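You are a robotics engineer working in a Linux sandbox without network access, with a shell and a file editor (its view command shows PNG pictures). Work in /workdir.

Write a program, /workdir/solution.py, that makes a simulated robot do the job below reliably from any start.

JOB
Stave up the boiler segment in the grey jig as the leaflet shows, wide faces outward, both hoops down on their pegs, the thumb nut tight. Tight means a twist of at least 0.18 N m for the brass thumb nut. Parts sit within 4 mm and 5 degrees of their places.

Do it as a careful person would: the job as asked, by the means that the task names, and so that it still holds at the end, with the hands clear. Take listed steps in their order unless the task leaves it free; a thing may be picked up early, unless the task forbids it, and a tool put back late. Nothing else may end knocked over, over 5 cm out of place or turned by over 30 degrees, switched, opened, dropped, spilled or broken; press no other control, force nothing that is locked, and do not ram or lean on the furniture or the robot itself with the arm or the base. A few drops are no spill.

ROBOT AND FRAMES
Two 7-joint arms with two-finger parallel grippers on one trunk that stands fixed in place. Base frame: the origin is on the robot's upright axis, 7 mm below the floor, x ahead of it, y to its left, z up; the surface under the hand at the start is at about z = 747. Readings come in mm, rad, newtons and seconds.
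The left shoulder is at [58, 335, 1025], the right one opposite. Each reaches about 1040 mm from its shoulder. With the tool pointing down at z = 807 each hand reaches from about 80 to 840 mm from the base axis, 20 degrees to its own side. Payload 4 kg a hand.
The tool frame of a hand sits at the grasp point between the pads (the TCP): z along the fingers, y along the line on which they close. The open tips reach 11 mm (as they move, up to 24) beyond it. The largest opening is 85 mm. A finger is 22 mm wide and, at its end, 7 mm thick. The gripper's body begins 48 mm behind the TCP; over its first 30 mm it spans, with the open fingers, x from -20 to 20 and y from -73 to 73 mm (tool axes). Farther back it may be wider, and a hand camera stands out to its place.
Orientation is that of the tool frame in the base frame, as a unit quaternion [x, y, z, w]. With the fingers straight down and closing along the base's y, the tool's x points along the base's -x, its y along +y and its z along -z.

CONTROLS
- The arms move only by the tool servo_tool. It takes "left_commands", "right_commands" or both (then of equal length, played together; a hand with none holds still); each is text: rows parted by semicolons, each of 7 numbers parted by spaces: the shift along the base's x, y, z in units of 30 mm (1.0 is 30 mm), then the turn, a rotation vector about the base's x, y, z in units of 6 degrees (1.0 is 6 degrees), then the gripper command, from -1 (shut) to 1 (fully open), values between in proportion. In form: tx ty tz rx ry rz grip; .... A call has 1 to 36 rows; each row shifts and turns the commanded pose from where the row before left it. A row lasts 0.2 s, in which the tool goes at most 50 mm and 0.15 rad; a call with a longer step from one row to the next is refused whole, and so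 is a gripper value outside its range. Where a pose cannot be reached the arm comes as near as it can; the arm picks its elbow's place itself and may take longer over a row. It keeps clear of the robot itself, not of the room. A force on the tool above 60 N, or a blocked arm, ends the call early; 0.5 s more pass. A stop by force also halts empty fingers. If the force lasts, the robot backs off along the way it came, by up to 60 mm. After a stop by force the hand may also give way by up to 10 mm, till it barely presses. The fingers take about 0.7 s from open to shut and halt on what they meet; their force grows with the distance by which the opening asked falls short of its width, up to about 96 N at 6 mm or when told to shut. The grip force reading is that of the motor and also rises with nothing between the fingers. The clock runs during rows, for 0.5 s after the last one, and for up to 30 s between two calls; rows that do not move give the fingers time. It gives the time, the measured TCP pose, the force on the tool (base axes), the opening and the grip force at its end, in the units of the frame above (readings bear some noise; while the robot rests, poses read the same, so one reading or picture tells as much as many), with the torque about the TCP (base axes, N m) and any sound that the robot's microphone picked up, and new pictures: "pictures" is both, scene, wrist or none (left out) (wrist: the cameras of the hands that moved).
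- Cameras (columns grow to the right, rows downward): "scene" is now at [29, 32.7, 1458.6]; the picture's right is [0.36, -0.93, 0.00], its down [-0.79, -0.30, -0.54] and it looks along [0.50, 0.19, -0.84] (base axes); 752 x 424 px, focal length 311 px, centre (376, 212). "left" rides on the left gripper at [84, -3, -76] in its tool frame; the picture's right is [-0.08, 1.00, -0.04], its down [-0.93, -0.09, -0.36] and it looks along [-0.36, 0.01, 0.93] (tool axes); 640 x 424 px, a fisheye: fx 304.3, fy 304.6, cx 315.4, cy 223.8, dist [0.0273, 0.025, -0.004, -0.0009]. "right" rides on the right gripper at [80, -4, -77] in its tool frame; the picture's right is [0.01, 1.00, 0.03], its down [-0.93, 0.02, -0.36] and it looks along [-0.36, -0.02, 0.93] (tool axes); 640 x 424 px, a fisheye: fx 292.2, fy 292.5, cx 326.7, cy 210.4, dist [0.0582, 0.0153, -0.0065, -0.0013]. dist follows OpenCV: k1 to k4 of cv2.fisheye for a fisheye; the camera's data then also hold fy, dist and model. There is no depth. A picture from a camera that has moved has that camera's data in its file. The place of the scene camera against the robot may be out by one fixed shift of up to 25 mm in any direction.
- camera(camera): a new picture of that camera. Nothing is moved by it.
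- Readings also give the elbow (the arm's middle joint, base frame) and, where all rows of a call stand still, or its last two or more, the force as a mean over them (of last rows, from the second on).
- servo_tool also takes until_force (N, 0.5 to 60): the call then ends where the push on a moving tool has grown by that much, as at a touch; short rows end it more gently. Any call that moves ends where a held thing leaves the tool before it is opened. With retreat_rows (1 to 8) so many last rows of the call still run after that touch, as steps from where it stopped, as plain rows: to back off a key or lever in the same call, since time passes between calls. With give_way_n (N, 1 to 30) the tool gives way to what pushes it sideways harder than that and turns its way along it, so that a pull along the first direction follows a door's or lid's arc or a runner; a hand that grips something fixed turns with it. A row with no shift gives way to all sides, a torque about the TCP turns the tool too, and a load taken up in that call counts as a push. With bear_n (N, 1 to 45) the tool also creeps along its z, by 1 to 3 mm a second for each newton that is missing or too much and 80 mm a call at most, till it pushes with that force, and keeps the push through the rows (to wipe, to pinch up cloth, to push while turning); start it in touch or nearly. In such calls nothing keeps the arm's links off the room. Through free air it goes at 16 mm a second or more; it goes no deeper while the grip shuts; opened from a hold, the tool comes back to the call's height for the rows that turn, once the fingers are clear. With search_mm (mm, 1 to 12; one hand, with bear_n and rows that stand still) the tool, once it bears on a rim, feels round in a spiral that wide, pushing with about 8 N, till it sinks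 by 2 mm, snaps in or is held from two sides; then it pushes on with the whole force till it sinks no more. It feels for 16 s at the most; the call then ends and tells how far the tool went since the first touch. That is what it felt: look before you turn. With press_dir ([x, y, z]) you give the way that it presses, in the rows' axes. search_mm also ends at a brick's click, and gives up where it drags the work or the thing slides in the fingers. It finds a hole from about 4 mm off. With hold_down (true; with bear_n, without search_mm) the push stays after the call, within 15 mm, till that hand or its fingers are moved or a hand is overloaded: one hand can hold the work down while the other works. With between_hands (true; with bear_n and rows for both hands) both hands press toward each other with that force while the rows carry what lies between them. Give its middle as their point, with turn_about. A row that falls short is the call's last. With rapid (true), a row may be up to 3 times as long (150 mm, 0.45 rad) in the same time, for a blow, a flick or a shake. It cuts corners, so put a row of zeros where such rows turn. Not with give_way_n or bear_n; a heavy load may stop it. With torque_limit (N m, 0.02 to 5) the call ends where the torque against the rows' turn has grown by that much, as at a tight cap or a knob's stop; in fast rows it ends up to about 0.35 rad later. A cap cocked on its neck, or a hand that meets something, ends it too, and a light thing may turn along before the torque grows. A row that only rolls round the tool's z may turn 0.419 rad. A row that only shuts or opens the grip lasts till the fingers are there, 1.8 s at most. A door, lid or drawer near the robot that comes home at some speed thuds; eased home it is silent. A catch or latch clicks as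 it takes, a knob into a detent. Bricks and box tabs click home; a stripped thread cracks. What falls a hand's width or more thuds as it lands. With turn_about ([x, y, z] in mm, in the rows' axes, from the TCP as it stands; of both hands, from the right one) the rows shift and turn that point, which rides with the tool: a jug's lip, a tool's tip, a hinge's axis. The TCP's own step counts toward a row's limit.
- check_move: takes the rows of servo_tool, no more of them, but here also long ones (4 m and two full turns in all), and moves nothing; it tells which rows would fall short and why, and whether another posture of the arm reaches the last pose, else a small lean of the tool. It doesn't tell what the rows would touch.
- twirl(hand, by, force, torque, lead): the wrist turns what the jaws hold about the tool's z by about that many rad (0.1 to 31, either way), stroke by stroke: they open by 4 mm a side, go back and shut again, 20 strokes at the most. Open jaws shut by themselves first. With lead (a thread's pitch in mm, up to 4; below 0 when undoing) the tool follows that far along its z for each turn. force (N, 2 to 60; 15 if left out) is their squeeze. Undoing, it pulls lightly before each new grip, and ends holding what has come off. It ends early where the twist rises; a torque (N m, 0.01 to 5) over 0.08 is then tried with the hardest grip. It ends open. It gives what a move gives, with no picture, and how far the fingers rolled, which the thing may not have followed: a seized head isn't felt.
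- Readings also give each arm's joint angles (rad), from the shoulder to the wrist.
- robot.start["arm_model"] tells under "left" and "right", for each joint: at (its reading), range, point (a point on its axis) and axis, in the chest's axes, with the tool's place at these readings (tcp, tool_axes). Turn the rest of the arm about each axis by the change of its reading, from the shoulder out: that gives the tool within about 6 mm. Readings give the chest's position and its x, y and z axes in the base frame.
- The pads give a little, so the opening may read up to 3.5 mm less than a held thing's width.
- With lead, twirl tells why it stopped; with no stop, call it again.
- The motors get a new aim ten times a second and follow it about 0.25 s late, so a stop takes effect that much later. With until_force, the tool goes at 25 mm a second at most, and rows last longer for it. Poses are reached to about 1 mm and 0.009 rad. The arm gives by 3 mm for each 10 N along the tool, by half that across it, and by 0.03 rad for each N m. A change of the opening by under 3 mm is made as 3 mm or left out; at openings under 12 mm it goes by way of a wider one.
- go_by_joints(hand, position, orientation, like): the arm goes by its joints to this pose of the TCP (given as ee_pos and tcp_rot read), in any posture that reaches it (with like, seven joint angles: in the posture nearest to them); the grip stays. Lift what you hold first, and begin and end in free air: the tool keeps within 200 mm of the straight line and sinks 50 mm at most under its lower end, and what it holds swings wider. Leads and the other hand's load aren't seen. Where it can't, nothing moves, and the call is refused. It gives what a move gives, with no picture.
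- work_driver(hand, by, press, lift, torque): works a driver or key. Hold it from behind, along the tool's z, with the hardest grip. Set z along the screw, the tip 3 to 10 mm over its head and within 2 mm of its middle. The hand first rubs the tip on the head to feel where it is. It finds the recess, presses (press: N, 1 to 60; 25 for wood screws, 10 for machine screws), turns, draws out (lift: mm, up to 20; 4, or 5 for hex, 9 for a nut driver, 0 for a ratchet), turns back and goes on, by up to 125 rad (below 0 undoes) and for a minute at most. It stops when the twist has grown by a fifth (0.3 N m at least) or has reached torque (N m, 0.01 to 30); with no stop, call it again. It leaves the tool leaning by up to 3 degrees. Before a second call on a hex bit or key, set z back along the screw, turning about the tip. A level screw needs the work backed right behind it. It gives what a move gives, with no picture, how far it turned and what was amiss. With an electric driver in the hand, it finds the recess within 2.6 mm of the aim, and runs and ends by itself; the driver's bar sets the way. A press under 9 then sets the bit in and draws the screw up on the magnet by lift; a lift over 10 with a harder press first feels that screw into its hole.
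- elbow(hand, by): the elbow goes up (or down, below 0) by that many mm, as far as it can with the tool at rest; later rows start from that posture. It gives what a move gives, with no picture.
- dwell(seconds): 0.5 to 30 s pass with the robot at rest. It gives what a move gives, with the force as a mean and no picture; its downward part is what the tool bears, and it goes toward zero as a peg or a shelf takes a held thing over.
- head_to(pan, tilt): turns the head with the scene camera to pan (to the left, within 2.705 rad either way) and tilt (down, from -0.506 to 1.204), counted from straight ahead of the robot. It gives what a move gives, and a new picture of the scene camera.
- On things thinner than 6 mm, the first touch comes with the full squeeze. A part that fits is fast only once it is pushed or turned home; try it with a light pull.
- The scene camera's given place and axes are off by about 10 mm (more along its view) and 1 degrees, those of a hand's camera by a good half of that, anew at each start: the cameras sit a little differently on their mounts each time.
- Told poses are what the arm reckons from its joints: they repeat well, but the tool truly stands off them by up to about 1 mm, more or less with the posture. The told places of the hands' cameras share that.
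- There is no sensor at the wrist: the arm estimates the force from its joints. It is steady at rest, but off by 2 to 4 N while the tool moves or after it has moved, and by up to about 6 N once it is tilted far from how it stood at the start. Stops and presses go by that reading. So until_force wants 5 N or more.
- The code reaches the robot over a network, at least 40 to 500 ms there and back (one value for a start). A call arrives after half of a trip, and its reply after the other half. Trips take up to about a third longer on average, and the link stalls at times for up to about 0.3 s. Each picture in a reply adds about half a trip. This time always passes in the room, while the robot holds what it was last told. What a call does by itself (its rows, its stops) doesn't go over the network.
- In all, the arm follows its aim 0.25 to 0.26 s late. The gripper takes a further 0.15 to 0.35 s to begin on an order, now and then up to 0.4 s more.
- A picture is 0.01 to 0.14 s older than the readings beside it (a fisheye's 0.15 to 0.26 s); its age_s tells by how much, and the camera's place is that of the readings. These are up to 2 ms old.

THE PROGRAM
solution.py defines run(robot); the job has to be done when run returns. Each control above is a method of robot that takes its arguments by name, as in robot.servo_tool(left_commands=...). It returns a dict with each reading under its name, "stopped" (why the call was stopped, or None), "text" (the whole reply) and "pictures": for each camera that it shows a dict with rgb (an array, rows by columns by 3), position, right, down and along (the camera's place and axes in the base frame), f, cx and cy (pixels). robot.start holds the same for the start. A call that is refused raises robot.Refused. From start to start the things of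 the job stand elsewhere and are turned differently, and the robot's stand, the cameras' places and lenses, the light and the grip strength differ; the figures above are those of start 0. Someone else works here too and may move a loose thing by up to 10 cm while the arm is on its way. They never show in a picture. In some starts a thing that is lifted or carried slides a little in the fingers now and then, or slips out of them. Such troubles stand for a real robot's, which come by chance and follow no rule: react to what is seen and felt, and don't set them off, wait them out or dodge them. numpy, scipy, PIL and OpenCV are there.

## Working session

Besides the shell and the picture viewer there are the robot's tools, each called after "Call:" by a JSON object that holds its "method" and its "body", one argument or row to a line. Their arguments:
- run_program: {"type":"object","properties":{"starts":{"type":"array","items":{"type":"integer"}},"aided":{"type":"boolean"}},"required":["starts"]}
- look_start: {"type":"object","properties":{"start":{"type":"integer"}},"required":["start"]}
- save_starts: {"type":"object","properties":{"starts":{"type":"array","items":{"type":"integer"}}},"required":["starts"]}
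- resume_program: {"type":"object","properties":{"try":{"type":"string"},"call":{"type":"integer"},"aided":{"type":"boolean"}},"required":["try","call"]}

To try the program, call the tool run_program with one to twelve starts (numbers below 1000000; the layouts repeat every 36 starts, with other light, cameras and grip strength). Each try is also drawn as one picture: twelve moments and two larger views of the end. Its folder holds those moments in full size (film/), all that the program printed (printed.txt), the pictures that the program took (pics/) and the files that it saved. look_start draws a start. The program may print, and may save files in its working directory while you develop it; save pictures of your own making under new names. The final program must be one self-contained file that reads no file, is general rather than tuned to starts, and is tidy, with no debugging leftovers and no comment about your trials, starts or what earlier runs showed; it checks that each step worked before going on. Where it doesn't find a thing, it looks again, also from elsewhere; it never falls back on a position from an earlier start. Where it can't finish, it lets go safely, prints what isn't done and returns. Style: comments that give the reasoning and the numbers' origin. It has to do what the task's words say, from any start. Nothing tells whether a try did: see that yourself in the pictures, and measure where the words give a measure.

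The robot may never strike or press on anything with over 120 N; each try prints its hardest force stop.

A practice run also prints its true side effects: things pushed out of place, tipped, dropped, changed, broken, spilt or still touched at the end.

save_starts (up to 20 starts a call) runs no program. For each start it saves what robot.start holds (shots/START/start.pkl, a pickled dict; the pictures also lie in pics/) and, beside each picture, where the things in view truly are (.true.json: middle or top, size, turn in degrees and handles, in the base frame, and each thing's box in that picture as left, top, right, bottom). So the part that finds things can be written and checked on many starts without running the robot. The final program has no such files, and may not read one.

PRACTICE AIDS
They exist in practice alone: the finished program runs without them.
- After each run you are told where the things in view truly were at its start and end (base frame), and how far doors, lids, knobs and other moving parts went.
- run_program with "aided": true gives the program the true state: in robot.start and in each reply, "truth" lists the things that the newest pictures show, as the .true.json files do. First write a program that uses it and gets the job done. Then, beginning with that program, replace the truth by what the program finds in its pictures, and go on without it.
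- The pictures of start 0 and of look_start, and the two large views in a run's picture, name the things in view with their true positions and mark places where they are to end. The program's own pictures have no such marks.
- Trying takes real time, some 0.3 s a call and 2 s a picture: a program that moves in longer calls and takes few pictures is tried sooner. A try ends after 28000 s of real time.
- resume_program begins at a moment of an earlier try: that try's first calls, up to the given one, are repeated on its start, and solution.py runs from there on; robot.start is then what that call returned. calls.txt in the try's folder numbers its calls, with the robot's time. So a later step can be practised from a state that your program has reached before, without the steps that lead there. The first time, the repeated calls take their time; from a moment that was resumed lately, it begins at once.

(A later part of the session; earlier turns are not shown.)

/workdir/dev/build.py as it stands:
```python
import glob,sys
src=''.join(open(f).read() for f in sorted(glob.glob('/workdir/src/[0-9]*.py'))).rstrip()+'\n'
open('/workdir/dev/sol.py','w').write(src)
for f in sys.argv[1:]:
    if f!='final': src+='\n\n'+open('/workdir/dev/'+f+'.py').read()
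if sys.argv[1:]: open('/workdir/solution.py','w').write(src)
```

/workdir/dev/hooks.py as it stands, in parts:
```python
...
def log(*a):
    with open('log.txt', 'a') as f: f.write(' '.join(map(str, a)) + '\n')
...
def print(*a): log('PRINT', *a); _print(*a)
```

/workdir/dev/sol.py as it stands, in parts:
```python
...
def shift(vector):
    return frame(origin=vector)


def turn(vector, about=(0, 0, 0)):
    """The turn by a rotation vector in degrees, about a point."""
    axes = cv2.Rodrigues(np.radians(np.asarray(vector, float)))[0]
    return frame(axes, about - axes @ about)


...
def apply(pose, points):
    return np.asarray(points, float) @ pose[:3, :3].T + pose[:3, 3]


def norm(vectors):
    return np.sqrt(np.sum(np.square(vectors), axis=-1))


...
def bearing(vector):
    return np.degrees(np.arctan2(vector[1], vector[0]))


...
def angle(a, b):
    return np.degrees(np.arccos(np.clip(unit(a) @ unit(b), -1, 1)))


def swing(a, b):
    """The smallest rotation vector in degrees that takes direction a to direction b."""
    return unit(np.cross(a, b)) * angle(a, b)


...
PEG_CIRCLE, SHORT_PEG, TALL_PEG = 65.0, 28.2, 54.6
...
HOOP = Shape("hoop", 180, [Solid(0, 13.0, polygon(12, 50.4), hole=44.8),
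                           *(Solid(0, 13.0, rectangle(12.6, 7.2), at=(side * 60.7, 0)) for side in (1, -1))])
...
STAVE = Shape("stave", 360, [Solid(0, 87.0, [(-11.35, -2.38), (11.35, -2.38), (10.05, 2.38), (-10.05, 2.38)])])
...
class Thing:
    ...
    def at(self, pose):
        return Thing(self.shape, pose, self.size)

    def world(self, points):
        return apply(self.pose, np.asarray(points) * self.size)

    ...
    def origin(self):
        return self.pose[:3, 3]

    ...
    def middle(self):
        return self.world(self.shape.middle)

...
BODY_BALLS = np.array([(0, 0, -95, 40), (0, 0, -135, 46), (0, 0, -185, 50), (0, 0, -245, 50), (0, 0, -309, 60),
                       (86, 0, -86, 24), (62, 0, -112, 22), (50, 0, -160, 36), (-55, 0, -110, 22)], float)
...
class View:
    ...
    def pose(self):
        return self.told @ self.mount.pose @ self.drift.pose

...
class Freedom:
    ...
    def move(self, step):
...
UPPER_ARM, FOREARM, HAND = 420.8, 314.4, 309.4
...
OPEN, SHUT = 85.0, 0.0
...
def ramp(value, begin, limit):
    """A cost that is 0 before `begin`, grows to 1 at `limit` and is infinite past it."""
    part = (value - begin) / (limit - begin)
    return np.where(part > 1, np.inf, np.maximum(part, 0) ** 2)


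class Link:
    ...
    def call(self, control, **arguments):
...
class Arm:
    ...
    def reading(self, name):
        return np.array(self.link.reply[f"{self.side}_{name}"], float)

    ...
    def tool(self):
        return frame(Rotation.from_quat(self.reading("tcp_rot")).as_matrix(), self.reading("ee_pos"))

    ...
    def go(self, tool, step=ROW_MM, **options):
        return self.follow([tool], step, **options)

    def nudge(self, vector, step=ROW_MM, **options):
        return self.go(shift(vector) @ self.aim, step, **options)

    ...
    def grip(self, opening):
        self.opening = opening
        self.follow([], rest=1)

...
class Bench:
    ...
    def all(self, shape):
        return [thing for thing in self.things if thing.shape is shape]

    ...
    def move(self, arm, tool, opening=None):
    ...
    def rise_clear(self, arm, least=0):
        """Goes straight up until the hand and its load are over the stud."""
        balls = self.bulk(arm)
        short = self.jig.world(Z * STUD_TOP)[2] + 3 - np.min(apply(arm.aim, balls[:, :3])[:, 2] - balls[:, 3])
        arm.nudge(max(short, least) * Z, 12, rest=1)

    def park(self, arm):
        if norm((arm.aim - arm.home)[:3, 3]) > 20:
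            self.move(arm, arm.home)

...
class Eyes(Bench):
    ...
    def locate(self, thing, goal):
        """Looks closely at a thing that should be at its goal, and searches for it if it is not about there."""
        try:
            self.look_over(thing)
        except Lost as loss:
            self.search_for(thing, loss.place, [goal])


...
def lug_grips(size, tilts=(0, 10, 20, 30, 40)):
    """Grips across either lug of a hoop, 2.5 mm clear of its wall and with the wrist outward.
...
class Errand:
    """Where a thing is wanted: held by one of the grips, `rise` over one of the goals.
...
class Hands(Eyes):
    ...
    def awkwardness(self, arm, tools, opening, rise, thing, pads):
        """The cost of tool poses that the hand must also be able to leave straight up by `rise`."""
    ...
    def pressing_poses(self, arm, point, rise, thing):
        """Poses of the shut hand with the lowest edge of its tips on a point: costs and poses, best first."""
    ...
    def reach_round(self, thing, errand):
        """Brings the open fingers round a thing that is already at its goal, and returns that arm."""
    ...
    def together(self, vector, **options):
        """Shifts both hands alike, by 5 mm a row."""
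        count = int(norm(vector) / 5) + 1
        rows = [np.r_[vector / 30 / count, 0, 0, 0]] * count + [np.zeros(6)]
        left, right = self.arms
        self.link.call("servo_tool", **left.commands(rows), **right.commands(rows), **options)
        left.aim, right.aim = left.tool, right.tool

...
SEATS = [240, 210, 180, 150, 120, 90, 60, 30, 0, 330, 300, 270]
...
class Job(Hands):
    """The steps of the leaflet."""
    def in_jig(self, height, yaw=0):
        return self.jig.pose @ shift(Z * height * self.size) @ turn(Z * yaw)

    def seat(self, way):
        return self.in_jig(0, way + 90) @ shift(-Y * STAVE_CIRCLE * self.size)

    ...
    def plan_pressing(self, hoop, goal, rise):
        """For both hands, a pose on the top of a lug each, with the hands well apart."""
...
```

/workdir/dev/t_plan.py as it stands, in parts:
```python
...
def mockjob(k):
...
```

Call:
{"method": "run_program", "body": {
  "starts": [2,8,14,10],
  "aided": true
}}

```text
start 2: the program ran to its end; ended at 1250 s after 550 calls; force stops 0; side effects: none; picture: runs/021_start2/film.png
truly, at the start (base frame, mm): bossed former middle [674.0, 245.0, 745.0], turned 102.0 degrees; bossed former middle [336.0, -66.0, 745.0], turned 107.0 degrees; long spacer sleeve middle [650.0, -114.0, 759.0], turned -124.0 degrees; bevelled stave middle [757.0, 176.0, 781.0], turned -142.0 degrees; bevelled stave middle [729.0, 154.0, 781.0], turned -142.0 degrees; bevelled stave middle [701.0, 132.0, 781.0], turned -142.0 degrees; bevelled stave middle [784.0, 142.0, 781.0], turned -142.0 degrees; bevelled stave middle [756.0, 120.0, 781.0], turned -142.0 degrees; bevelled stave middle [728.0, 98.0, 781.0], turned -142.0 degrees; bevelled stave middle [477.0, -44.0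, 781.0], turned -142.0 degrees; bevelled stave middle [449.0, -66.0, 781.0], turned -142.0 degrees; bevelled stave middle [422.0, -88.0, 781.0], turned -142.0 degrees; bevelled stave middle [504.0, -78.0, 781.0], turned -142.0 degrees; bevelled stave middle [476.0, -100.0, 781.0], turned -142.0 degrees; bevelled stave middle [448.0, -122.0, 781.0], turned -142.0 degrees; clamping hoop middle [799.0, 22.0, 739.0], turned 130.0 degrees
truly, at the end (base frame, mm): bossed former middle [609.0, 19.0, 837.0], turned 136.0 degrees; bevelled stave middle [651.0, 23.0, 791.0], turned 96.0 degrees; bevelled stave middle [643.0, 43.0, 791.0], turned 126.0 degrees; bevelled stave middle [584.0, 53.0, 792.0], turned -145.0 degrees; bevelled stave middle [648.0, 2.0, 791.0], turned 66.0 degrees; bevelled stave middle [604.0, 61.0, 792.0], turned -175.0 degrees; bevelled stave middle [627.0, 57.0, 791.0], turned 156.0 degrees; bevelled stave middle [614.0, -23.0, 791.0], turned 8.0 degrees; bevelled stave middle [634.0, -15.0, 791.0], turned 37.0 degrees; bevelled stave middle [575.0, -7.0, 791.0], turned -53.0 degrees; bevelled stave middle [593.0, -21.0, 791.0], turned -22.0 degrees; bevelled stave middle [570.0, 35.0, 791.0], turned -113.0 degrees; bevelled stave middle [567.0, 14.0, 791.0], turned -84.0 degrees; clamping hoop middle [799.0, 22.0, 739.0], turned 130.0 degrees; clamping hoop middle [609.0, 18.0, 784.0], turned 126.0 degrees; brass thumb nut middle [424.0, -24.0, 741.0], turned -68.0 degrees
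Stopped, since a hoop does not go down to its pegs. Not done: the hoop on the short pegs, the hoop on the tall pegs, the thumb nut.

start 8: the program ran to its end; ended at 2297 s after 932 calls; force stops 0; side effects: none; picture: runs/021_start8/film.png
truly, at the start (base frame, mm): bossed former middle [658.0, 326.0, 743.0], turned 153.0 degrees; bossed former middle [409.0, 111.0, 743.0], turned 9.0 degrees; long spacer sleeve middle [566.0, 289.0, 756.0], turned 57.0 degrees; bevelled stave middle [733.0, 281.0, 778.0], turned -133.0 degrees; bevelled stave middle [710.0, 256.0, 778.0], turned -133.0 degrees; bevelled stave middle [687.0, 232.0, 778.0], turned -133.0 degrees; bevelled stave middle [763.0, 253.0, 778.0], turned -133.0 degrees; bevelled stave middle [740.0, 228.0, 778.0], turned -133.0 degrees; bevelled stave middle [717.0, 204.0, 778.0], turned -133.0 degrees; bevelled stave middle [491.0, 19.0, 778.0], turned -133.0 degrees; bevelled stave middle [469.0, -6.0, 778.0], turned -133.0 degrees; bevelled stave middle [446.0, -30.0, 778.0], turned -133.0 degrees; bevelled stave middle [521.0, -9.0, 778.0], turned -133.0 degrees; bevelled stave middle [499.0, -33.0, 778.0], turned -133.0 degrees; bevelled stave middle [476.0, -58.0, 778.0], turned -133.0 degrees; clamping hoop middle [814.0, 142.0, 738.0], turned -106.0 degrees
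truly, at the end (base frame, mm): bossed former middle [612.0, 105.0, 831.0], turned 48.0 degrees; bevelled stave middle [599.0, 143.0, 787.0], turned -163.0 degrees; bevelled stave middle [651.0, 96.0, 787.0], turned 77.0 degrees; bevelled stave middle [642.0, 77.0, 787.0], turned 47.0 degrees; bevelled stave middle [621.0, 144.0, 787.0], turned 167.0 degrees; bevelled stave middle [639.0, 134.0, 787.0], turned 137.0 degrees; bevelled stave middle [650.0, 116.0, 787.0], turned 106.0 degrees; bevelled stave middle [582.0, 132.0, 787.0], turned -132.0 degrees; bevelled stave middle [625.0, 66.0, 787.0], turned 18.0 degrees; bevelled stave middle [603.0, 66.0, 787.0], turned -13.0 degrees; bevelled stave middle [572.0, 114.0, 787.0], turned -102.0 degrees; bevelled stave middle [573.0, 93.0, 787.0], turned -72.0 degrees; bevelled stave middle [584.0, 76.0, 787.0], turned -43.0 degrees; clamping hoop middle [612.0, 104.0, 805.0], turned -133.0 degrees; clamping hoop middle [612.0, 105.0, 780.0], turned 138.0 degrees; brass thumb nut middle [612.0, 105.0, 852.0], turned -176.0 degrees

start 14: the program ran to its end; ended at 1236 s after 579 calls; force stops 0; side effects: none; picture: runs/021_start14/film.png
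truly, at the start (base frame, mm): bossed former middle [493.0, 66.0, 743.0], turned -9.0 degrees; bossed former middle [398.0, -72.0, 743.0], turned -19.0 degrees; long spacer sleeve middle [456.0, 0.0, 757.0], turned -113.0 degrees; bevelled stave middle [740.0, 140.0, 780.0], turned -136.0 degrees; bevelled stave middle [714.0, 115.0, 780.0], turned -136.0 degrees; bevelled stave middle [688.0, 90.0, 780.0], turned -136.0 degrees; bevelled stave middle [770.0, 108.0, 780.0], turned -136.0 degrees; bevelled stave middle [744.0, 83.0, 780.0], turned -136.0 degrees; bevelled stave middle [718.0, 58.0, 780.0], turned -136.0 degrees; bevelled stave middle [484.0, -108.0, 780.0], turned -136.0 degrees; bevelled stave middle [458.0, -133.0, 780.0], turned -136.0 degrees; bevelled stave middle [432.0, -158.0, 780.0], turned -136.0 degrees; bevelled stave middle [514.0, -139.0, 780.0], turned -136.0 degrees; bevelled stave middle [488.0, -164.0, 780.0], turned -136.0 degrees; bevelled stave middle [462.0, -189.0, 780.0], turned -136.0 degrees; clamping hoop middle [809.0, 3.0, 737.0], turned -140.0 degrees
truly, at the end (base frame, mm): bossed former middle [608.0, -32.0, 837.0], turned -42.0 degrees; bossed former middle [608.0, -32.0, 757.0], turned 14.0 degrees; long spacer sleeve middle [608.0, -32.0, 797.0], turned -79.0 degrees; bevelled stave middle [650.0, -23.0, 790.0], turned 103.0 degrees; bevelled stave middle [640.0, -3.0, 790.0], turned 132.0 degrees; bevelled stave middle [566.0, -20.0, 790.0], turned -108.0 degrees; bevelled stave middle [620.0, 9.0, 790.0], turned 162.0 degrees; bevelled stave middle [577.0, -62.0, 790.0], turned -46.0 degrees; bevelled stave middle [598.0, 10.0, 790.0], turned -168.0 degrees; bevelled stave middle [638.0, -64.0, 790.0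], turned 44.0 degrees; bevelled stave middle [618.0, -74.0, 790.0], turned 14.0 degrees; bevelled stave middle [649.0, -45.0, 790.0], turned 74.0 degrees; bevelled stave middle [578.0, 0.0, 790.0], turned -137.0 degrees; bevelled stave middle [596.0, -74.0, 790.0], turned -16.0 degrees; bevelled stave middle [566.0, -43.0, 790.0], turned -76.0 degrees; clamping hoop middle [608.0, -32.0, 782.0], turned 132.0 degrees
Stopped, since a hoop does not go down to its pegs. Not done: the hoop on the short pegs, the hoop on the tall pegs, the thumb nut.

start 10: the program ran to its end; ended at 1544 s after 728 calls; force stops 0; side effects: none; picture: runs/021_start10/film.png
truly, at the start (base frame, mm): bossed former middle [642.0, 302.0, 743.0], turned 55.0 degrees; bossed former middle [389.0, -12.0, 743.0], turned 48.0 degrees; long spacer sleeve middle [577.0, 169.0, 756.0], turned 175.0 degrees; bevelled stave middle [718.0, 221.0, 778.0], turned -135.0 degrees; bevelled stave middle [694.0, 196.0, 778.0], turned -135.0 degrees; bevelled stave middle [669.0, 171.0, 778.0], turned -135.0 degrees; bevelled stave middle [748.0, 190.0, 778.0], turned -135.0 degrees; bevelled stave middle [724.0, 166.0, 778.0], turned -135.0 degrees; bevelled stave middle [699.0, 141.0, 778.0], turned -135.0 degrees; bevelled stave middle [466.0, -31.0, 778.0], turned -135.0 degrees; bevelled stave middle [442.0, -55.0, 778.0], turned -135.0 degrees; bevelled stave middle [417.0, -80.0, 778.0], turned -135.0 degrees; bevelled stave middle [496.0, -61.0, 778.0], turned -135.0 degrees; bevelled stave middle [472.0, -86.0, 778.0], turned -135.0 degrees; bevelled stave middle [447.0, -110.0, 778.0], turned -135.0 degrees; clamping hoop middle [783.0, 95.0, 737.0], turned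 -119.0 degrees
truly, at the end (base frame, mm): bossed former middle [590.0, 48.0, 833.0], turned 78.0 degrees; bevelled stave middle [618.0, 78.0, 791.0], turned 136.0 degrees; bevelled stave middle [630.0, 58.0, 788.0], turned 105.0 degrees; bevelled stave middle [559.0, 76.0, 789.0], turned -135.0 degrees; bevelled stave middle [599.0, 88.0, 791.0], turned 166.0 degrees; bevelled stave middle [620.0, 19.0, 788.0], turned 45.0 degrees; bevelled stave middle [577.0, 87.0, 790.0], turned -165.0 degrees; bevelled stave middle [631.0, 37.0, 788.0], turned 75.0 degrees; bevelled stave middle [550.0, 36.0, 789.0], turned -73.0 degrees; bevelled stave middle [561.0, 17.0, 788.0], turned -44.0 degrees; bevelled stave middle [549.0, 57.0, 789.0], turned -103.0 degrees; bevelled stave middle [580.0, 7.0, 788.0], turned -14.0 degrees; bevelled stave middle [602.0, 8.0, 788.0], turned 15.0 degrees; clamping hoop middle [783.0, 95.0, 737.0], turned -119.0 degrees; clamping hoop middle [590.0, 48.0, 782.0], turned 136.0 degrees; brass thumb nut middle [323.0, -41.0, 739.0], turned -17.0 degrees
Stopped, since a hoop does not go down to its pegs. Not done: the hoop on the short pegs, the hoop on the tall pegs, the thumb nut.
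```

```bash
cd /workdir/dev && for s in 2 14 10 8; do echo == $s; sed -n '/PICK hoop/,$p' ../runs/021_start$s/log.txt | grep 'PRESS short\|INSPECT\|level_hoop/grip\|LEVEL\|/reach_round' | cut -c1-170 | sed 's/ j \[.*//' | head -14; done
```

```text
== 2
PRESS short [[1.1, 0.5, 1.7], [-0.2, 0.6, 1.6]] [[-2.4, 4.2, 18.2], [-1.1, -1.2, 10.4]]
INSPECT hoop 0.0 > 0.65 [ 0.3  0.3 51.1] z [ 0.01 -0.17  0.99] 
LEVEL
#450 1000.5 l servo level_hoop/reach_round [565.2, 72.9, 804.3] F [1.3, -0.2, 3.1] w 31.5 0.1
#451 1002.1 l servo level_hoop/grip [565.3, 72.4, 805.1] F [0.6, -1.1, 4.6] w 16.4 77.7
#452 1003.6 l servo level_hoop/grip [565.6, 72.4, 803.6] F [-0.5, 1.3, 1.3] w 28.3 0.1
INSPECT hoop 0.0 > 0.64 [ 0.4  0.6 51.8] z [ 0.01 -0.13  0.99] 
PRESS short [[0.7, 0.8, 1.7], [0.9, -0.7, 1.4]] [[-4.1, 2.7, 17.0], [-1.1, -2.2, 9.4]]
INSPECT hoop 0.0 > 0.66 [ 0.   0.6 50.6] z [ 0.01 -0.15  0.99] 
LEVEL
#479 1075.8 l servo level_hoop/reach_round [565.9, 73.4, 802.5] F [1.9, -0.1, 3.9] w 30.9 0.1
#480 1077.2 l servo level_hoop/grip [565.8, 73.1, 803.5] F [-0.3, 0.1, 4.6] w 16.4 77.4
#481 1078.7 l servo level_hoop/grip [565.8, 74.1, 802.3] F [1.9, -1.6, 2.8] w 28.3 0.1
INSPECT hoop 0.0 > 0.63 [ 0.5  0.7 51. ] z [ 0.01 -0.14  0.99] 
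== 14
PRESS short [[1.0, 0.1, 2.8], [0.4, 0.5, 1.4]] [[-3.3, 3.1, 17.9], [-1.1, 2.1, 12.4]]
INSPECT hoop 0.0 > 0.68 [ 0.4  0.1 51.1] z [ 0.01 -0.14  0.99] true (0.9, 0.2, 1.0) tilt 8/8
LEVEL
#479 1000.1 r servo level_hoop/reach_round [558.4, 18.2, 799.7] F [-0.4, 2.4, 0.1] w 30.7 0.0
#480 1001.5 r servo level_hoop/grip [558.7, 18.1, 801.5] F [-0.8, 1.9, 2.8] w 16.6 68.9
#481 1003.1 r servo level_hoop/grip [558.5, 18.0, 800.4] F [-0.4, 1.7, 0.1] w 28.8 0.0
INSPECT hoop 0.0 > 0.71 [ 0.4 -0.  51. ] z [ 0.01 -0.13  0.99] true (1.0, 0.1, 1.1) tilt 7/8
PRESS short [[0.6, 0.5, 2.7], [0.5, -0.3, 1.3]] [[-5.2, 3.4, 18.7], [-3.5, -0.8, 10.9]]
INSPECT hoop 0.0 > 0.68 [ 0.3 -0.  51.1] z [ 0.01 -0.12  0.99] true (0.9, 0.1, 1.0) tilt 7/7
LEVEL
#508 1068.5 r servo level_hoop/reach_round [558.9, 19.1, 800.6] F [-1.3, 0.7, 2.2] w 31.4 0.0
#509 1069.8 r servo level_hoop/grip [559.0, 19.1, 801.0] F [-1.3, 1.0, 4.6] w 16.6 68.7
#510 1071.0 r servo level_hoop/grip [558.5, 19.0, 800.4] F [-1.9, 1.1, 2.1] w 28.8 0.2
INSPECT hoop 0.0 > 0.66 [ 0.5 -0.1 51.1] z [ 0.   -0.13  0.99] true (1.1, 0.2, 1.0) tilt 6/7
== 10
PRESS short [[1.3, -0.3, 16.6], [0.7, 0.7, 15.0]] [[-2.2, 1.8, 3.4], [-2.9, 1.5, 2.6]]
INSPECT hoop 0.0 > 0.62 [-0.1  0.4 63.3] z [ 0.   -0.19  0.98] 
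LEVEL
#628 1309.0 l servo level_hoop/reach_round [539.8, 95.9, 812.0] F [-1.7, 1.0, 0.5] w 31.2 0.0
#629 1310.6 l servo level_hoop/grip [540.4, 95.6, 812.8] F [-2.9, -0.2, 2.6] w 16.4 79.6
#630 1311.8 l servo level_hoop/grip [540.2, 96.6, 811.5] F [-2.4, 0.2, 0.5] w 28.3 0.0
INSPECT hoop 0.0 > 0.59 [ 0.4  0.3 63.8] z [ 0.01 -0.14  0.99] 
PRESS short [[1.2, 0.8, 14.4], [0.8, 0.3, 14.5]] [[-2.2, 1.2, 6.6], [-1.9, 2.1, 0.6]]
INSPECT hoop 0.0 > 0.63 [-0.2  0.5 62. ] z [ 0.01 -0.17  0.98] 
LEVEL
#657 1377.4 l servo level_hoop/reach_round [540.2, 95.3, 809.5] F [-1.9, 0.3, 1.3] w 30.8 0.2
#658 1378.9 l servo level_hoop/grip [540.1, 95.6, 810.6] F [-1.8, 1.1, 3.2] w 16.4 79.2
#659 1380.1 l servo level_hoop/grip [540.0, 95.8, 810.4] F [-1.9, -0.4, 1.3] w 28.3 0.1
INSPECT hoop 0.0 > 0.64 [ 0.7  0.6 63.2] z [ 0.03 -0.13  0.99] 
== 8
INSPECT hoop 0.66 > 0.68 [138.4 100.    6.9] z [ 0. -0.  1.] 
PRESS short [[0.4, -0.9, 1.1], [-0.1, 0.1, 0.6]] [[-2.9, 2.9, 15.9], [-2.1, -0.5, 11.1]]
INSPECT hoop 0.0 > 0.59 [ 0.1  0.3 47.6] z [-0.   -0.08  1.  ] 
LEVEL
#731 1641.2 l servo level_hoop/reach_round [561.7, 149.0, 799.2] F [-0.1, 1.9, 0.6] w 30.4 0.1
#732 1642.6 l servo level_hoop/grip [561.8, 149.2, 799.5] F [-0.2, 1.9, 0.8] w 15.7 72.6
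#733 1643.9 l servo level_hoop/grip [561.8, 149.1, 799.6] F [-0.2, 1.8, 0.5] w 27.5 0.0
INSPECT hoop 0.0 > 0.61 [ 0.   0.4 47.5] z [-0.   -0.08  1.  ] 
PRESS short [[-0.1, 0.1, 1.1], [-0.3, 0.2, 0.5]] [[-2.9, 1.9, 13.9], [-3.7, -1.4, 11.0]]
INSPECT hoop 0.0 > 0.58 [ 0.1  0.4 47.5] z [-0.01 -0.1   1.  ] 
LEVEL
#760 1715.5 l servo level_hoop/reach_round [562.6, 149.1, 800.0] F [0.5, 1.4, 0.9] w 30.4 0.1
#761 1717.0 l servo level_hoop/grip [562.6, 149.2, 800.3] F [0.6, 1.4, 1.0] w 15.7 72.8
#762 1718.2 l servo level_hoop/grip [562.6, 149.2, 800.3] F [0.4, 1.4, 0.9] w 27.5 0.0
```

```bash
cd /workdir/dev && cat t_plan.py; cat mock.py | head -40; ls *.pkl
```

```text
from off import *
import sol,os
from lib import truth
def layout(k):
    f=f'/tmp/lay{k}.pkl'
    if os.path.exists(f): return pickle.load(open(f,'rb'))
    b=Bench(Mock(k)); t=truth(k); st=[x for x in t if 'stave' in x['name']]; c=np.mean([x['centre'] for x in st],0); s=st[0]['size'][2]/87; T=c[2]-47.4*s
    b.jig=Thing(JIG,shift((c[0],c[1],T+12.6*s))@turn(Z*st[0]['yaw'])@shift(Y*9.7),s); b.things=[b.jig]; vs=[]
    for a in b.arms:
        j=b.lock_on(a.first_view)
        if j: v=a.first_view; v.drift.pose=inverse(v.told)@b.jig.pose@inverse(j.pose)@v.told; vs.append(v)
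    out=[('jig',b.jig.pose)]+[('rack',b.top@shift((x,-9.7,0))) for x in (178,-178)]
    for x in t:
        for n in ('former','sleeve','stave','stick'):
            if n in x['name']: out.append((n,shift((*x['centre'][:2],T+3.9*s*(n=='stave')))@turn(Z*x['yaw'])))
    sp=EdgeSpace(vs,b.top,(440,310),3)
    h=[shift((*x['centre'][:2],T))@turn(Z*x['yaw']) for x in t if 'hoop' in x['name']]
    for g in sp.search(Thing(HOOP,np.eye(4),s),[turn(Z*a) for a in range(0,180,10)],6):
        if len(h)<2 and all(norm(g.origin-p[:3,3])>50 for p in h+[o[1] for o in out if o[0]!='stave']): h.append(g.pose)
    out+=[('hoop',p) for p in h]
    out+=[('nut',g.pose) for g in sp.search(Thing(NUT,np.eye(4),s),[np.eye(4)],12) if all(norm(g.origin-o[1][:3,3])>30 for o in out) and abs(apply(inverse(b.top),g.origin)[1])<200 and apply(inverse(b.top),g.origin)[0]>-340][:1]
    pickle.dump((s,out),open(f,'wb')); return s,out
SH=dict(jig=JIG,rack=RACK,former=FORMER,sleeve=SLEEVE,stave=STAVE,stick=STICK,hoop=HOOP,nut=NUT)
def mockjob(k):
    m=Mock(k); m.twirl=lambda **k:dict(m.r,stopped='torque asked'); j=Job(m); s,out=layout(k); j.things=[Thing(SH[n],p,s) for n,p in out]; j.jig=j.things[0]; j.txt=[]
    j.confirm=lambda *a:True; j.check_ring=lambda:0; j.look_over=lambda t:0; j.measure_load=lambda a:None
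    for a in j.arms: a.view=lambda:None; a.check_load=lambda:None
    p0=j.pick; s0=m.servo_tool; m.w={}
    def pick(t,p):
        j.txt.append('%s%s%d%s'%(t.shape.name[:2],p.arm.side[0].upper(),round(angle(-Z,(t.pose@p.grip.pose)[:3,2])),'*'*int(norm(p.goal[:2,3]-j.jig.origin[:2])>60))+('(%.0f)'%p.cost if p.cost>4 else '')); m.w[p.arm.side]=p.grip.width; p0(t,p)
    def servo(**k):
        s0(**k)
        for h in m.w: m.r[h+'_gripper_width']=max(m.r[h+'_gripper_width'],m.w[h])
        return dict(m.r)
    def lower(arm,goal,*a,**k): arm.carry(goal,5); return 0
    j.pick=pick; m.servo_tool=servo; j.lower=lower
    return m,j
if __name__=='__main__':
  for k in eval(sys.argv[1]):
    m,j=mockjob(k); t0=time.time()
    try:
        for f in (j.add_lower_former,j.add_sleeve,j.add_staves,j.add_upper_former,lambda:j.add_hoop(SHORT_PEG,90),lambda:j.add_hoop(TALL_PEG,0),j.add_nut): f()
    except Failed as e: j.txt.append(str(e))
    print(k,' '.join(j.txt).replace('st',''),m.rows,round(time.time()-t0),flush=True)
from sol import *
import pickle
np.set_printoptions(suppress=True,precision=2,linewidth=200)
class Mock:
    class Refused(Exception): pass
    def __init__(s,k):
        s.start=pickle.load(open(f'/workdir/shots/{k}/start.pkl','rb')); s.r=dict(s.start); s.rows=0; s.trace=[]
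    def servo_tool(s,**k):
        for h in ('left','right'):
            if h+'_commands' in k:
                for row in k[h+'_commands'].split(';'):
                    v=np.array(row.split(),float); assert abs(v[6])<=1 and norm(v[:3])*30<=50 and np.radians(norm(v[3:6])*6)<=.15
                    s.r[h+'_ee_pos']=np.array(s.r[h+'_ee_pos'])+v[:3]*30
                    s.r[h+'_tcp_rot']=(Rotation.from_rotvec(v[3:6]*6,degrees=True)*Rotation.from_quat(s.r[h+'_tcp_rot'])).as_quat()
                    s.r[h+'_gripper_width']=(v[6]+1)*42.5; s.rows+=1
                    s.trace.append((h,frame(Rotation.from_quat(s.r[h+'_tcp_rot']).as_matrix(),s.r[h+'_ee_pos'])))
        return dict(s.r)
    def go_by_joints(s,hand,position,orientation,like):
        s.r[hand+'_ee_pos']=position; s.r[hand+'_tcp_rot']=orientation; return dict(s.r)
    def camera(s,camera): return dict(s.r)
if __name__=='__main__':
    for k in range(0,36,1):
        m=Mock(k)
        try: run(m)
        except Failed as e: print(k,e)
        print(k,m.rows,end='; ')ls: cannot access '*.pkl': No such file or directory
```

```bash
cd /workdir/dev && ls /tmp/lay*.pkl | wc -l; cat > /tmp/t.py <<'EOF'
from t_plan import *
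def pair(opts):
    best=np.inf,None,None,0,0
    for (lc,l),(rc,r) in itertools.product(*opts):
        gaps = norm(apply(l, BODY_BALLS[:, :3])[:, None] - apply(r, BODY_BALLS[:, :3]))
        w = apply(l, -HAND * Z) - apply(r, -HAND * Z); g=np.min(gaps - BODY_BALLS[:, 3:] - BODY_BALLS[:, 3])
        c=lc+rc+3*ramp(g,90,35)+3*ramp(w[1],260,120)
        if c<best[0]: best=c,l,r,g,w[1]
    return best
for k in range(36):
    m,j=mockjob(k)
    for st,w in zip(j.all(STAVE),SEATS): st.pose=j.seat(w)
    hoop=j.all(HOOP)[0]; out=[]
    for peg,yaw in ((SHORT_PEG,90),(TALL_PEG,0)):
        rise=(STAVE.height+18-peg)*j.size; res=[]
        for flip in (0,180):
            opts=[]
            for arm,half in zip(j.arms,(0,180)):
                G=lug_grips(j.size,range(-20,51,5)); G=G[:len(G)//2]
                tools=np.array([j.in_jig(peg,yaw+flip+half)@g.pose for g in G]); c=j.awkwardness(arm,tools,26,rise,hoop,False)+5*(1+tools[:,2,2])
                opts.append([(a,b) for a,b in zip(c,tools) if np.isfinite(a)])
            res.append(pair(opts))
        b=min(res,key=lambda r:r[0]); out.append('%.1f'%b[0]+('' if b[1] is None else ' %d/%d g%d w%d'%(round(angle(-Z,b[1][:3,2])),round(angle(-Z,b[2][:3,2])),b[3],b[4])))
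    print(k,j.jig.origin[:2].round(),round(bearing(j.jig.pose[:3,1])),out)
EOF
python3 - < /tmp/t.py
```

```text
36
0 [556.  60.] -40 ['3.6 25/15 g69 w226', '1.9 35/20 g66 w328']
1 [577.  52.] -40 ['4.3 25/15 g69 w226', '2.4 35/20 g66 w328']
2 [609.  19.] -52 ['4.8 20/25 g46 w301', '2.7 0/45 g84 w223']
3 [507.  -7.] -4 ['inf', '1.3 20/25 g81 w378']
4 [ 568. -150.] -50 ['2.4 25/20 g83 w292', 'inf']
5 [582.  61.] -49 ['5.0 20/25 g48 w290', '2.0 15/25 g74 w234']
6 [543. -51.] -44 ['1.8 25/20 g87 w267', '2.7 35/15 g62 w293']
7 [628.  32.] -38 ['5.7 45/0 g84 w223', '4.6 20/25 g44 w301']
8 [611. 105.] -43 ['inf', '2.7 0/50 g91 w276']
9 [594.  -1.] -51 ['4.2 20/25 g44 w295', '3.1 0/45 g82 w227']
10 [590.  48.] -45 ['4.8 50/5 g106 w290', '2.8 15/30 g83 w268']
11 [589.  81.] -43 ['inf', '2.8 15/30 g81 w276']
12 [601.   6.] -46 ['4.2 50/5 g108 w296', '3.6 5/50 g87 w247']
13 [572. -47.] -46 ['2.6 25/20 g80 w272', '4.3 15/25 g67 w243']
14 [608. -32.] -46 ['3.1 50/5 g102 w292', '4.0 5/50 g81 w243']
15 [585. -27.] -49 ['3.5 50/10 g115 w329', '3.8 10/30 g69 w229']
16 [548. -94.] -46 ['1.8 25/20 g85 w276', '4.1 30/20 g59 w284']
17 [567.  91.] -43 ['inf', '2.3 35/20 g65 w312']
18 [ 550. -148.] -52 ['2.5 25/20 g87 w303', 'inf']
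19 [563. -39.] -41 ['1.8 25/20 g87 w252', '2.8 35/15 g62 w307']
20 [595. 140.] -43 ['inf', '2.3 15/30 g82 w276']
21 [435.  -3.] -5 ['inf', '2.6 45/15 g77 w442']
22 [592. 111.] -41 ['inf', '2.6 30/25 g64 w324']
23 [ 600. -102.] -46 ['2.5 30/15 g85 w274', '6.5 5/50 g87 w247']
24 [653.  98.] -39 ['inf', '5.2 15/30 g43 w295']
25 [620.  -6.] -46 ['4.2 50/5 g108 w296', '3.9 5/50 g87 w247']
26 [624. 126.] -39 ['inf', '3.2 25/25 g58 w318']
27 [574. -26.] -50 ['3.7 20/25 g44 w291', '3.3 15/25 g70 w226']
28 [646.   5.] -3 ['inf', '0.8 20/25 g87 w384']
29 [625. 123.] -41 ['inf', '3.8 25/25 g52 w305']
30 [634.  27.] -43 ['7.6 50/0 g57 w261', 'inf']
31 [459.  17.] 4 ['inf', '2.1 20/25 g83 w380']
32 [583.   8.] -50 ['4.2 50/10 g116 w335', '2.8 15/30 g82 w243']
33 [446. 309.] -3 ['inf', '1.5 35/25 g77 w454']
34 [546. -29.] -46 ['2.3 25/20 g81 w272', '2.8 20/25 g81 w263']
35 [609. -21.] -44 ['3.4 50/5 g109 w287', '4.1 5/50 g88 w257']
```

```bash
cd /workdir/dev && python3 - <<'EOF'
s=open('/tmp/t.py').read()
s=s.replace("""            res.append(pair(opts))""","""            pr=[j.pressing_poses(arm,hoop.at(j.in_jig(peg,yaw+flip+half)).world((PEG_CIRCLE,0,13)),rise,hoop) for arm,half in zip(j.arms,(0,180))]
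            res+=[pair((opts[0],pr[1])),pair((pr[0],opts[1]))]""")
open('/tmp/t2.py','w').write(s)
EOF
python3 - < /tmp/t2.py | cut -d']' -f2- | paste - - 
cat > exp2.py <<'EOF'

def _hooptruth(s, arm):
    r = s.link.call('camera', camera='scene')
    T = r.get('truth') or []
    T = [x for x in (T['things'] if isinstance(T, dict) else T) if norm((s.jig.origin - x['centre'])[:2]) < 50]
    log('EXP', [(round(x['centre'][2] - s.jig.origin[2] - 6.5, 1), x['tilt']) for x in T if 'hoop' in x['name']], 'staves', sorted({round(x['centre'][2] - s.jig.origin[2] - 43.5 * s.size) for x in T if 'stave' in x['name']}), [(a.reading('contact_force').tolist(), a.reading('moment').tolist()) for a in s.arms if norm(a.tool[:3, 3] - s.jig.origin) < 200])
_press0 = Job.press_hoop
def _press(s, hoop, goal, force):
    if getattr(hoop, 'done', 0): return _press0(s, hoop, goal, force)
    hoop.done = 1; first = goal[2, 3] - s.jig.origin[2] < 40
    _hooptruth(s, s.active)
    rise = s.in_jig(STAVE.height + 8)[2, 3] - goal[2, 3]
    tools = dict(zip(s.arms, s.plan_pressing(hoop, goal, rise)))
    for arm in sorted(s.arms, key=lambda arm: arm is not s.active): s.move(arm, shift(rise * Z) @ tools[arm], SHUT)
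    single = first == (int(s.jig.origin[0]) > 605)
    left = rise
    while left > (rise - 24 if single else 0):
        d = min(6, left); left -= d; s.together(-Z * d); _hooptruth(s, None)
    s.together(Z * (rise - left))
    for arm in s.arms: s.park(arm)
    hoop.pose = shift(Z * left) @ goal; s.locate(hoop, goal)
    errand = Errand(lug_grips(s.size), [goal, goal @ turn(Z * 180)], rise + 10)
    if single or angle(hoop.axis, Z) > 2:
        arm = s.reach_round(hoop, errand); arm.grip(SHUT); _hooptruth(s, arm)
        arm.go(turn(swing(hoop.axis, Z), hoop.middle) @ arm.aim, 3, rest=2); _hooptruth(s, arm)
        left = hoop.middle[2] - hoop.at(goal).middle[2]
        while left > 2:
            d = min(6, left); left -= d; ok = arm.nudge(-Z * d, 3, until_force=15); _hooptruth(s, arm)
            if not ok: break
        arm.grip(arm.width + 12); s.rise_clear(arm); _hooptruth(s, arm)
        hoop.pose = shift(Z * left) @ goal; s.locate(hoop, goal)
Job.press_hoop = _press
Job.level_hoop = lambda *a: None
EOF
python3 build.py hooks exp2
```

```text
 -40 ['1.9 36/10 g68 w303', '0.8 25/12 g83 w261']	 -40 ['2.3 36/10 g68 w303', '0.9 20/12 g78 w232']
 -52 ['1.8 24/10 g78 w277', '2.0 12/25 g87 w223']	 -4 ['2.2 20/36 g92 w184', '0.8 25/12 g90 w329']
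 -50 ['1.2 36/15 g82 w341', '2.5 36/15 g63 w323']	 -49 ['1.7 36/10 g75 w321', '1.2 15/24 g69 w267']
 -44 ['1.2 36/15 g86 w334', '0.8 20/12 g77 w235']	 -38 ['2.2 20/36 g75 w334', '1.7 10/24 g70 w272']
 -43 ['2.7 15/36 g59 w330', '1.2 15/24 g77 w279']	 -51 ['1.4 24/15 g80 w290', '2.1 12/25 g85 w225']
 -45 ['2.1 36/10 g71 w313', '1.3 20/12 g74 w229']	 -43 ['2.6 15/36 g60 w330', '1.1 20/12 g78 w222']
 -46 ['1.8 36/10 g74 w317', '1.6 10/24 g71 w256']	 -46 ['1.3 24/15 g77 w276', '2.0 15/24 g64 w257']
 -46 ['1.8 24/15 g77 w276', '2.9 24/20 g57 w290']	 -49 ['1.3 24/15 g78 w285', '2.3 15/24 g66 w252']
 -46 ['1.2 36/15 g85 w337', '1.7 20/12 g76 w228']	 -43 ['2.5 36/10 g67 w307', '0.8 25/12 g82 w251']
 -52 ['1.2 36/15 g86 w346', '2.3 36/15 g66 w319']	 -41 ['1.3 36/15 g86 w327', '0.9 20/12 g85 w234']
 -43 ['2.6 15/36 g61 w331', '1.0 15/24 g80 w281']	 -5 ['2.2 15/36 g78 w187', '1.1 20/12 g77 w301']
 -41 ['2.7 15/36 g59 w324', '1.0 20/12 g77 w228']	 -46 ['1.3 36/15 g85 w337', '2.3 36/15 g65 w337']
 -39 ['2.5 20/36 g59 w338', '1.8 24/25 g66 w334']	 -46 ['2.1 20/36 g76 w362', '2.2 24/20 g56 w294']
 -39 ['2.7 15/36 g65 w321', '1.1 15/24 g83 w293']	 -50 ['1.3 36/15 g81 w340', '2.1 15/24 g64 w261']
 -3 ['3.3 30/36 g80 w205', '0.6 20/12 g85 w309']	 -41 ['2.8 20/36 g70 w342', '1.4 15/24 g77 w284']
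 -43 ['2.1 20/36 g76 w353', '2.1 24/25 g67 w323']	 4 ['2.1 36/15 g82 w182', '1.0 12/20 g81 w305']
 -50 ['1.4 24/15 g80 w288', '2.0 15/24 g64 w261']	 -3 ['3.7 15/36 g80 w145', '0.7 20/12 g78 w303']
 -46 ['1.3 36/15 g80 w333', '1.0 25/12 g83 w242']	 -44 ['1.8 36/10 g75 w314', '2.2 24/20 g65 w303']
```

Call:
{"method": "run_program", "body": {
  "starts": [14,10,2,12],
  "aided": true
}}

```text
start 14: the program ran to its end; ended at 1166 s after 520 calls; force stops 0; side effects: none; picture: runs/022_start14/film.png
truly, at the start (base frame, mm): bossed former middle [514.0, 75.0, 742.0], turned -46.0 degrees; bossed former middle [396.0, -75.0, 742.0], turned -20.0 degrees; long spacer sleeve middle [449.0, 12.0, 755.0], turned -135.0 degrees; bevelled stave middle [739.0, 137.0, 777.0], turned -136.0 degrees; bevelled stave middle [715.0, 114.0, 777.0], turned -136.0 degrees; bevelled stave middle [690.0, 90.0, 777.0], turned -136.0 degrees; bevelled stave middle [768.0, 108.0, 777.0], turned -136.0 degrees; bevelled stave middle [743.0, 84.0, 777.0], turned -136.0 degrees; bevelled stave middle [719.0, 61.0, 777.0], turned -136.0 degrees; bevelled stave middle [483.0, -110.0, 777.0], turned -136.0 degrees; bevelled stave middle [459.0, -134.0, 777.0], turned -136.0 degrees; bevelled stave middle [434.0, -157.0, 777.0], turned -136.0 degrees; bevelled stave middle [512.0, -140.0, 777.0], turned -136.0 degrees; bevelled stave middle [487.0, -163.0, 777.0], turned -136.0 degrees; bevelled stave middle [463.0, -187.0, 777.0], turned -136.0 degrees; clamping hoop middle [800.0, 22.0, 737.0], turned -141.0 degrees
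truly, at the end (base frame, mm): bossed former middle [608.0, -32.0, 830.0], turned -46.0 degrees; bevelled stave middle [647.0, -22.0, 786.0], turned 104.0 degrees; bevelled stave middle [637.0, -4.0, 786.0], turned 133.0 degrees; bevelled stave middle [580.0, -2.0, 786.0], turned -136.0 degrees; bevelled stave middle [647.0, -43.0, 786.0], turned 74.0 degrees; bevelled stave middle [620.0, 7.0, 786.0], turned 163.0 degrees; bevelled stave middle [599.0, 8.0, 786.0], turned -167.0 degrees; bevelled stave middle [618.0, -71.0, 786.0], turned 15.0 degrees; bevelled stave middle [636.0, -61.0, 786.0], turned 45.0 degrees; bevelled stave middle [597.0, -71.0, 786.0], turned -15.0 degrees; bevelled stave middle [568.0, -42.0, 786.0], turned -76.0 degrees; bevelled stave middle [579.0, -60.0, 786.0], turned -46.0 degrees; bevelled stave middle [569.0, -21.0, 786.0], turned -106.0 degrees; clamping hoop middle [608.0, -32.0, 779.0], turned 133.0 degrees; clamping hoop middle [608.0, -31.0, 805.0], turned -135.0 degrees; brass thumb nut middle [608.0, -32.0, 851.0], turned -17.0 degrees

start 10: the program ran to its end; ended at 844 s after 261 calls; force stops 0; side effects: none; picture: runs/022_start10/film.png
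truly, at the start (base frame, mm): bossed former middle [642.0, 302.0, 743.0], turned 55.0 degrees; bossed former middle [389.0, -12.0, 743.0], turned 48.0 degrees; long spacer sleeve middle [577.0, 169.0, 756.0], turned 175.0 degrees; bevelled stave middle [718.0, 221.0, 778.0], turned -135.0 degrees; bevelled stave middle [694.0, 196.0, 778.0], turned -135.0 degrees; bevelled stave middle [669.0, 171.0, 778.0], turned -135.0 degrees; bevelled stave middle [748.0, 190.0, 778.0], turned -135.0 degrees; bevelled stave middle [724.0, 166.0, 778.0], turned -135.0 degrees; bevelled stave middle [699.0, 141.0, 778.0], turned -135.0 degrees; bevelled stave middle [466.0, -31.0, 778.0], turned -135.0 degrees; bevelled stave middle [442.0, -55.0, 778.0], turned -135.0 degrees; bevelled stave middle [417.0, -80.0, 778.0], turned -135.0 degrees; bevelled stave middle [496.0, -61.0, 778.0], turned -135.0 degrees; bevelled stave middle [472.0, -86.0, 778.0], turned -135.0 degrees; bevelled stave middle [447.0, -110.0, 778.0], turned -135.0 degrees; clamping hoop middle [783.0, 95.0, 737.0], turned -119.0 degrees
truly, at the end (base frame, mm): bossed former middle [590.0, 48.0, 756.0], turned 25.0 degrees; bossed former middle [389.0, -12.0, 743.0], turned 48.0 degrees; long spacer sleeve middle [590.0, 48.0, 795.0], turned 174.0 degrees; bevelled stave middle [702.0, 223.0, 787.0], turned -131.0 degrees; bevelled stave middle [694.0, 196.0, 778.0], turned -135.0 degrees; bevelled stave middle [669.0, 171.0, 778.0], turned -135.0 degrees; bevelled stave middle [601.0, 88.0, 788.0], turned 165.0 degrees; bevelled stave middle [579.0, 89.0, 788.0], turned -165.0 degrees; bevelled stave middle [699.0, 141.0, 778.0], turned -135.0 degrees; bevelled stave middle [466.0, -31.0, 778.0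], turned -135.0 degrees; bevelled stave middle [442.0, -55.0, 778.0], turned -135.0 degrees; bevelled stave middle [417.0, -80.0, 778.0], turned -135.0 degrees; bevelled stave middle [496.0, -61.0, 778.0], turned -135.0 degrees; bevelled stave middle [472.0, -86.0, 778.0], turned -135.0 degrees; bevelled stave middle [447.0, -110.0, 778.0], turned -135.0 degrees; clamping hoop middle [783.0, 95.0, 737.0], turned -119.0 degrees
Stopped, since a stave is nowhere to be seen on the bench. Not done: the staves, the upper former, the hoop on the short pegs, the hoop on the tall pegs, the thumb nut.

start 2: the program ran to its end; ended at 887 s after 444 calls; force stops 0; side effects: none; picture: runs/022_start2/film.png
truly, at the start (base frame, mm): bossed former middle [674.0, 245.0, 745.0], turned 102.0 degrees; bossed former middle [336.0, -66.0, 745.0], turned 107.0 degrees; long spacer sleeve middle [650.0, -114.0, 759.0], turned -124.0 degrees; bevelled stave middle [757.0, 176.0, 781.0], turned -142.0 degrees; bevelled stave middle [729.0, 154.0, 781.0], turned -142.0 degrees; bevelled stave middle [701.0, 132.0, 781.0], turned -142.0 degrees; bevelled stave middle [784.0, 142.0, 781.0], turned -142.0 degrees; bevelled stave middle [756.0, 120.0, 781.0], turned -142.0 degrees; bevelled stave middle [728.0, 98.0, 781.0], turned -142.0 degrees; bevelled stave middle [477.0, -44.0, 781.0], turned -142.0 degrees; bevelled stave middle [449.0, -66.0, 781.0], turned -142.0 degrees; bevelled stave middle [422.0, -88.0, 781.0], turned -142.0 degrees; bevelled stave middle [504.0, -78.0, 781.0], turned -142.0 degrees; bevelled stave middle [476.0, -100.0, 781.0], turned -142.0 degrees; bevelled stave middle [448.0, -122.0, 781.0], turned -142.0 degrees; clamping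 hoop middle [799.0, 22.0, 739.0], turned 130.0 degrees
truly, at the end (base frame, mm): bossed former middle [609.0, 19.0, 837.0], turned 137.0 degrees; bevelled stave middle [625.0, 58.0, 791.0], turned 158.0 degrees; bevelled stave middle [643.0, 45.0, 791.0], turned 128.0 degrees; bevelled stave middle [583.0, 52.0, 791.0], turned -142.0 degrees; bevelled stave middle [649.0, 3.0, 791.0], turned 68.0 degrees; bevelled stave middle [604.0, 61.0, 791.0], turned -173.0 degrees; bevelled stave middle [651.0, 25.0, 791.0], turned 98.0 degrees; bevelled stave middle [636.0, -14.0, 791.0], turned 38.0 degrees; bevelled stave middle [616.0, -23.0, 791.0], turned 9.0 degrees; bevelled stave middle [576.0, -8.0, 791.0], turned -52.0 degrees; bevelled stave middle [567.0, 13.0, 791.0], turned -82.0 degrees; bevelled stave middle [594.0, -21.0, 791.0], turned -21.0 degrees; bevelled stave middle [570.0, 35.0, 791.0], turned -111.0 degrees; clamping hoop middle [799.0, 22.0, 739.0], turned 130.0 degrees; clamping hoop middle [609.0, 19.0, 783.0], turned 128.0 degrees; brass thumb nut middle [424.0, -24.0, 741.0], turned -68.0 degrees
Stopped, since a hoop does not go down to its pegs. Not done: the hoop on the short pegs, the hoop on the tall pegs, the thumb nut.

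start 12: the program ran to its end; ended at 151 s after 54 calls; force stops 0; side effects: none; picture: runs/022_start12/film.png
truly, at the start (base frame, mm): bossed former middle [636.0, 205.0, 757.0], turned -105.0 degrees; bossed former middle [357.0, -69.0, 757.0], turned -163.0 degrees; long spacer sleeve middle [584.0, 151.0, 771.0], turned -2.0 degrees; bevelled stave middle [732.0, 178.0, 794.0], turned -136.0 degrees; bevelled stave middle [707.0, 153.0, 794.0], turned -136.0 degrees; bevelled stave middle [681.0, 128.0, 794.0], turned -136.0 degrees; bevelled stave middle [763.0, 147.0, 794.0], turned -136.0 degrees; bevelled stave middle [737.0, 122.0, 794.0], turned -136.0 degrees; bevelled stave middle [712.0, 97.0, 794.0], turned -136.0 degrees; bevelled stave middle [478.0, -70.0, 794.0], turned -136.0 degrees; bevelled stave middle [452.0, -95.0, 794.0], turned -136.0 degrees; bevelled stave middle [427.0, -120.0, 794.0], turned -136.0 degrees; bevelled stave middle [508.0, -102.0, 794.0], turned -136.0 degrees; bevelled stave middle [482.0, -126.0, 794.0], turned -136.0 degrees; bevelled stave middle [457.0, -151.0, 794.0], turned -136.0 degrees; clamping hoop middle [815.0, 65.0, 751.0], turned -142.0 degrees
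truly, at the end (base frame, mm): bossed former middle [636.0, 205.0, 757.0], turned -105.0 degrees; bossed former middle [357.0, -69.0, 757.0], turned -163.0 degrees; long spacer sleeve middle [584.0, 151.0, 771.0], turned -2.0 degrees; bevelled stave middle [732.0, 178.0, 794.0], turned -136.0 degrees; bevelled stave middle [707.0, 153.0, 794.0], turned -136.0 degrees; bevelled stave middle [681.0, 128.0, 794.0], turned -136.0 degrees; bevelled stave middle [763.0, 147.0, 794.0], turned -136.0 degrees; bevelled stave middle [737.0, 122.0, 794.0], turned -136.0 degrees; bevelled stave middle [712.0, 97.0, 794.0], turned -136.0 degrees; bevelled stave middle [478.0, -70.0, 794.0], turned -136.0 degrees; bevelled stave middle [452.0, -95.0, 794.0], turned -136.0 degrees; bevelled stave middle [427.0, -120.0, 794.0], turned -136.0 degrees; bevelled stave middle [508.0, -102.0, 794.0], turned -136.0 degrees; bevelled stave middle [482.0, -126.0, 794.0], turned -136.0 degrees; bevelled stave middle [457.0, -151.0, 794.0], turned -136.0 degrees; clamping hoop middle [815.0, 65.0, 751.0], turned -142.0 degrees
Stopped, since not found: hoop. Not done: finding the kit, the lower former, the sleeve, the staves, the upper former, the hoop on the short pegs, the hoop on the tall pegs, the thumb nut.
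```

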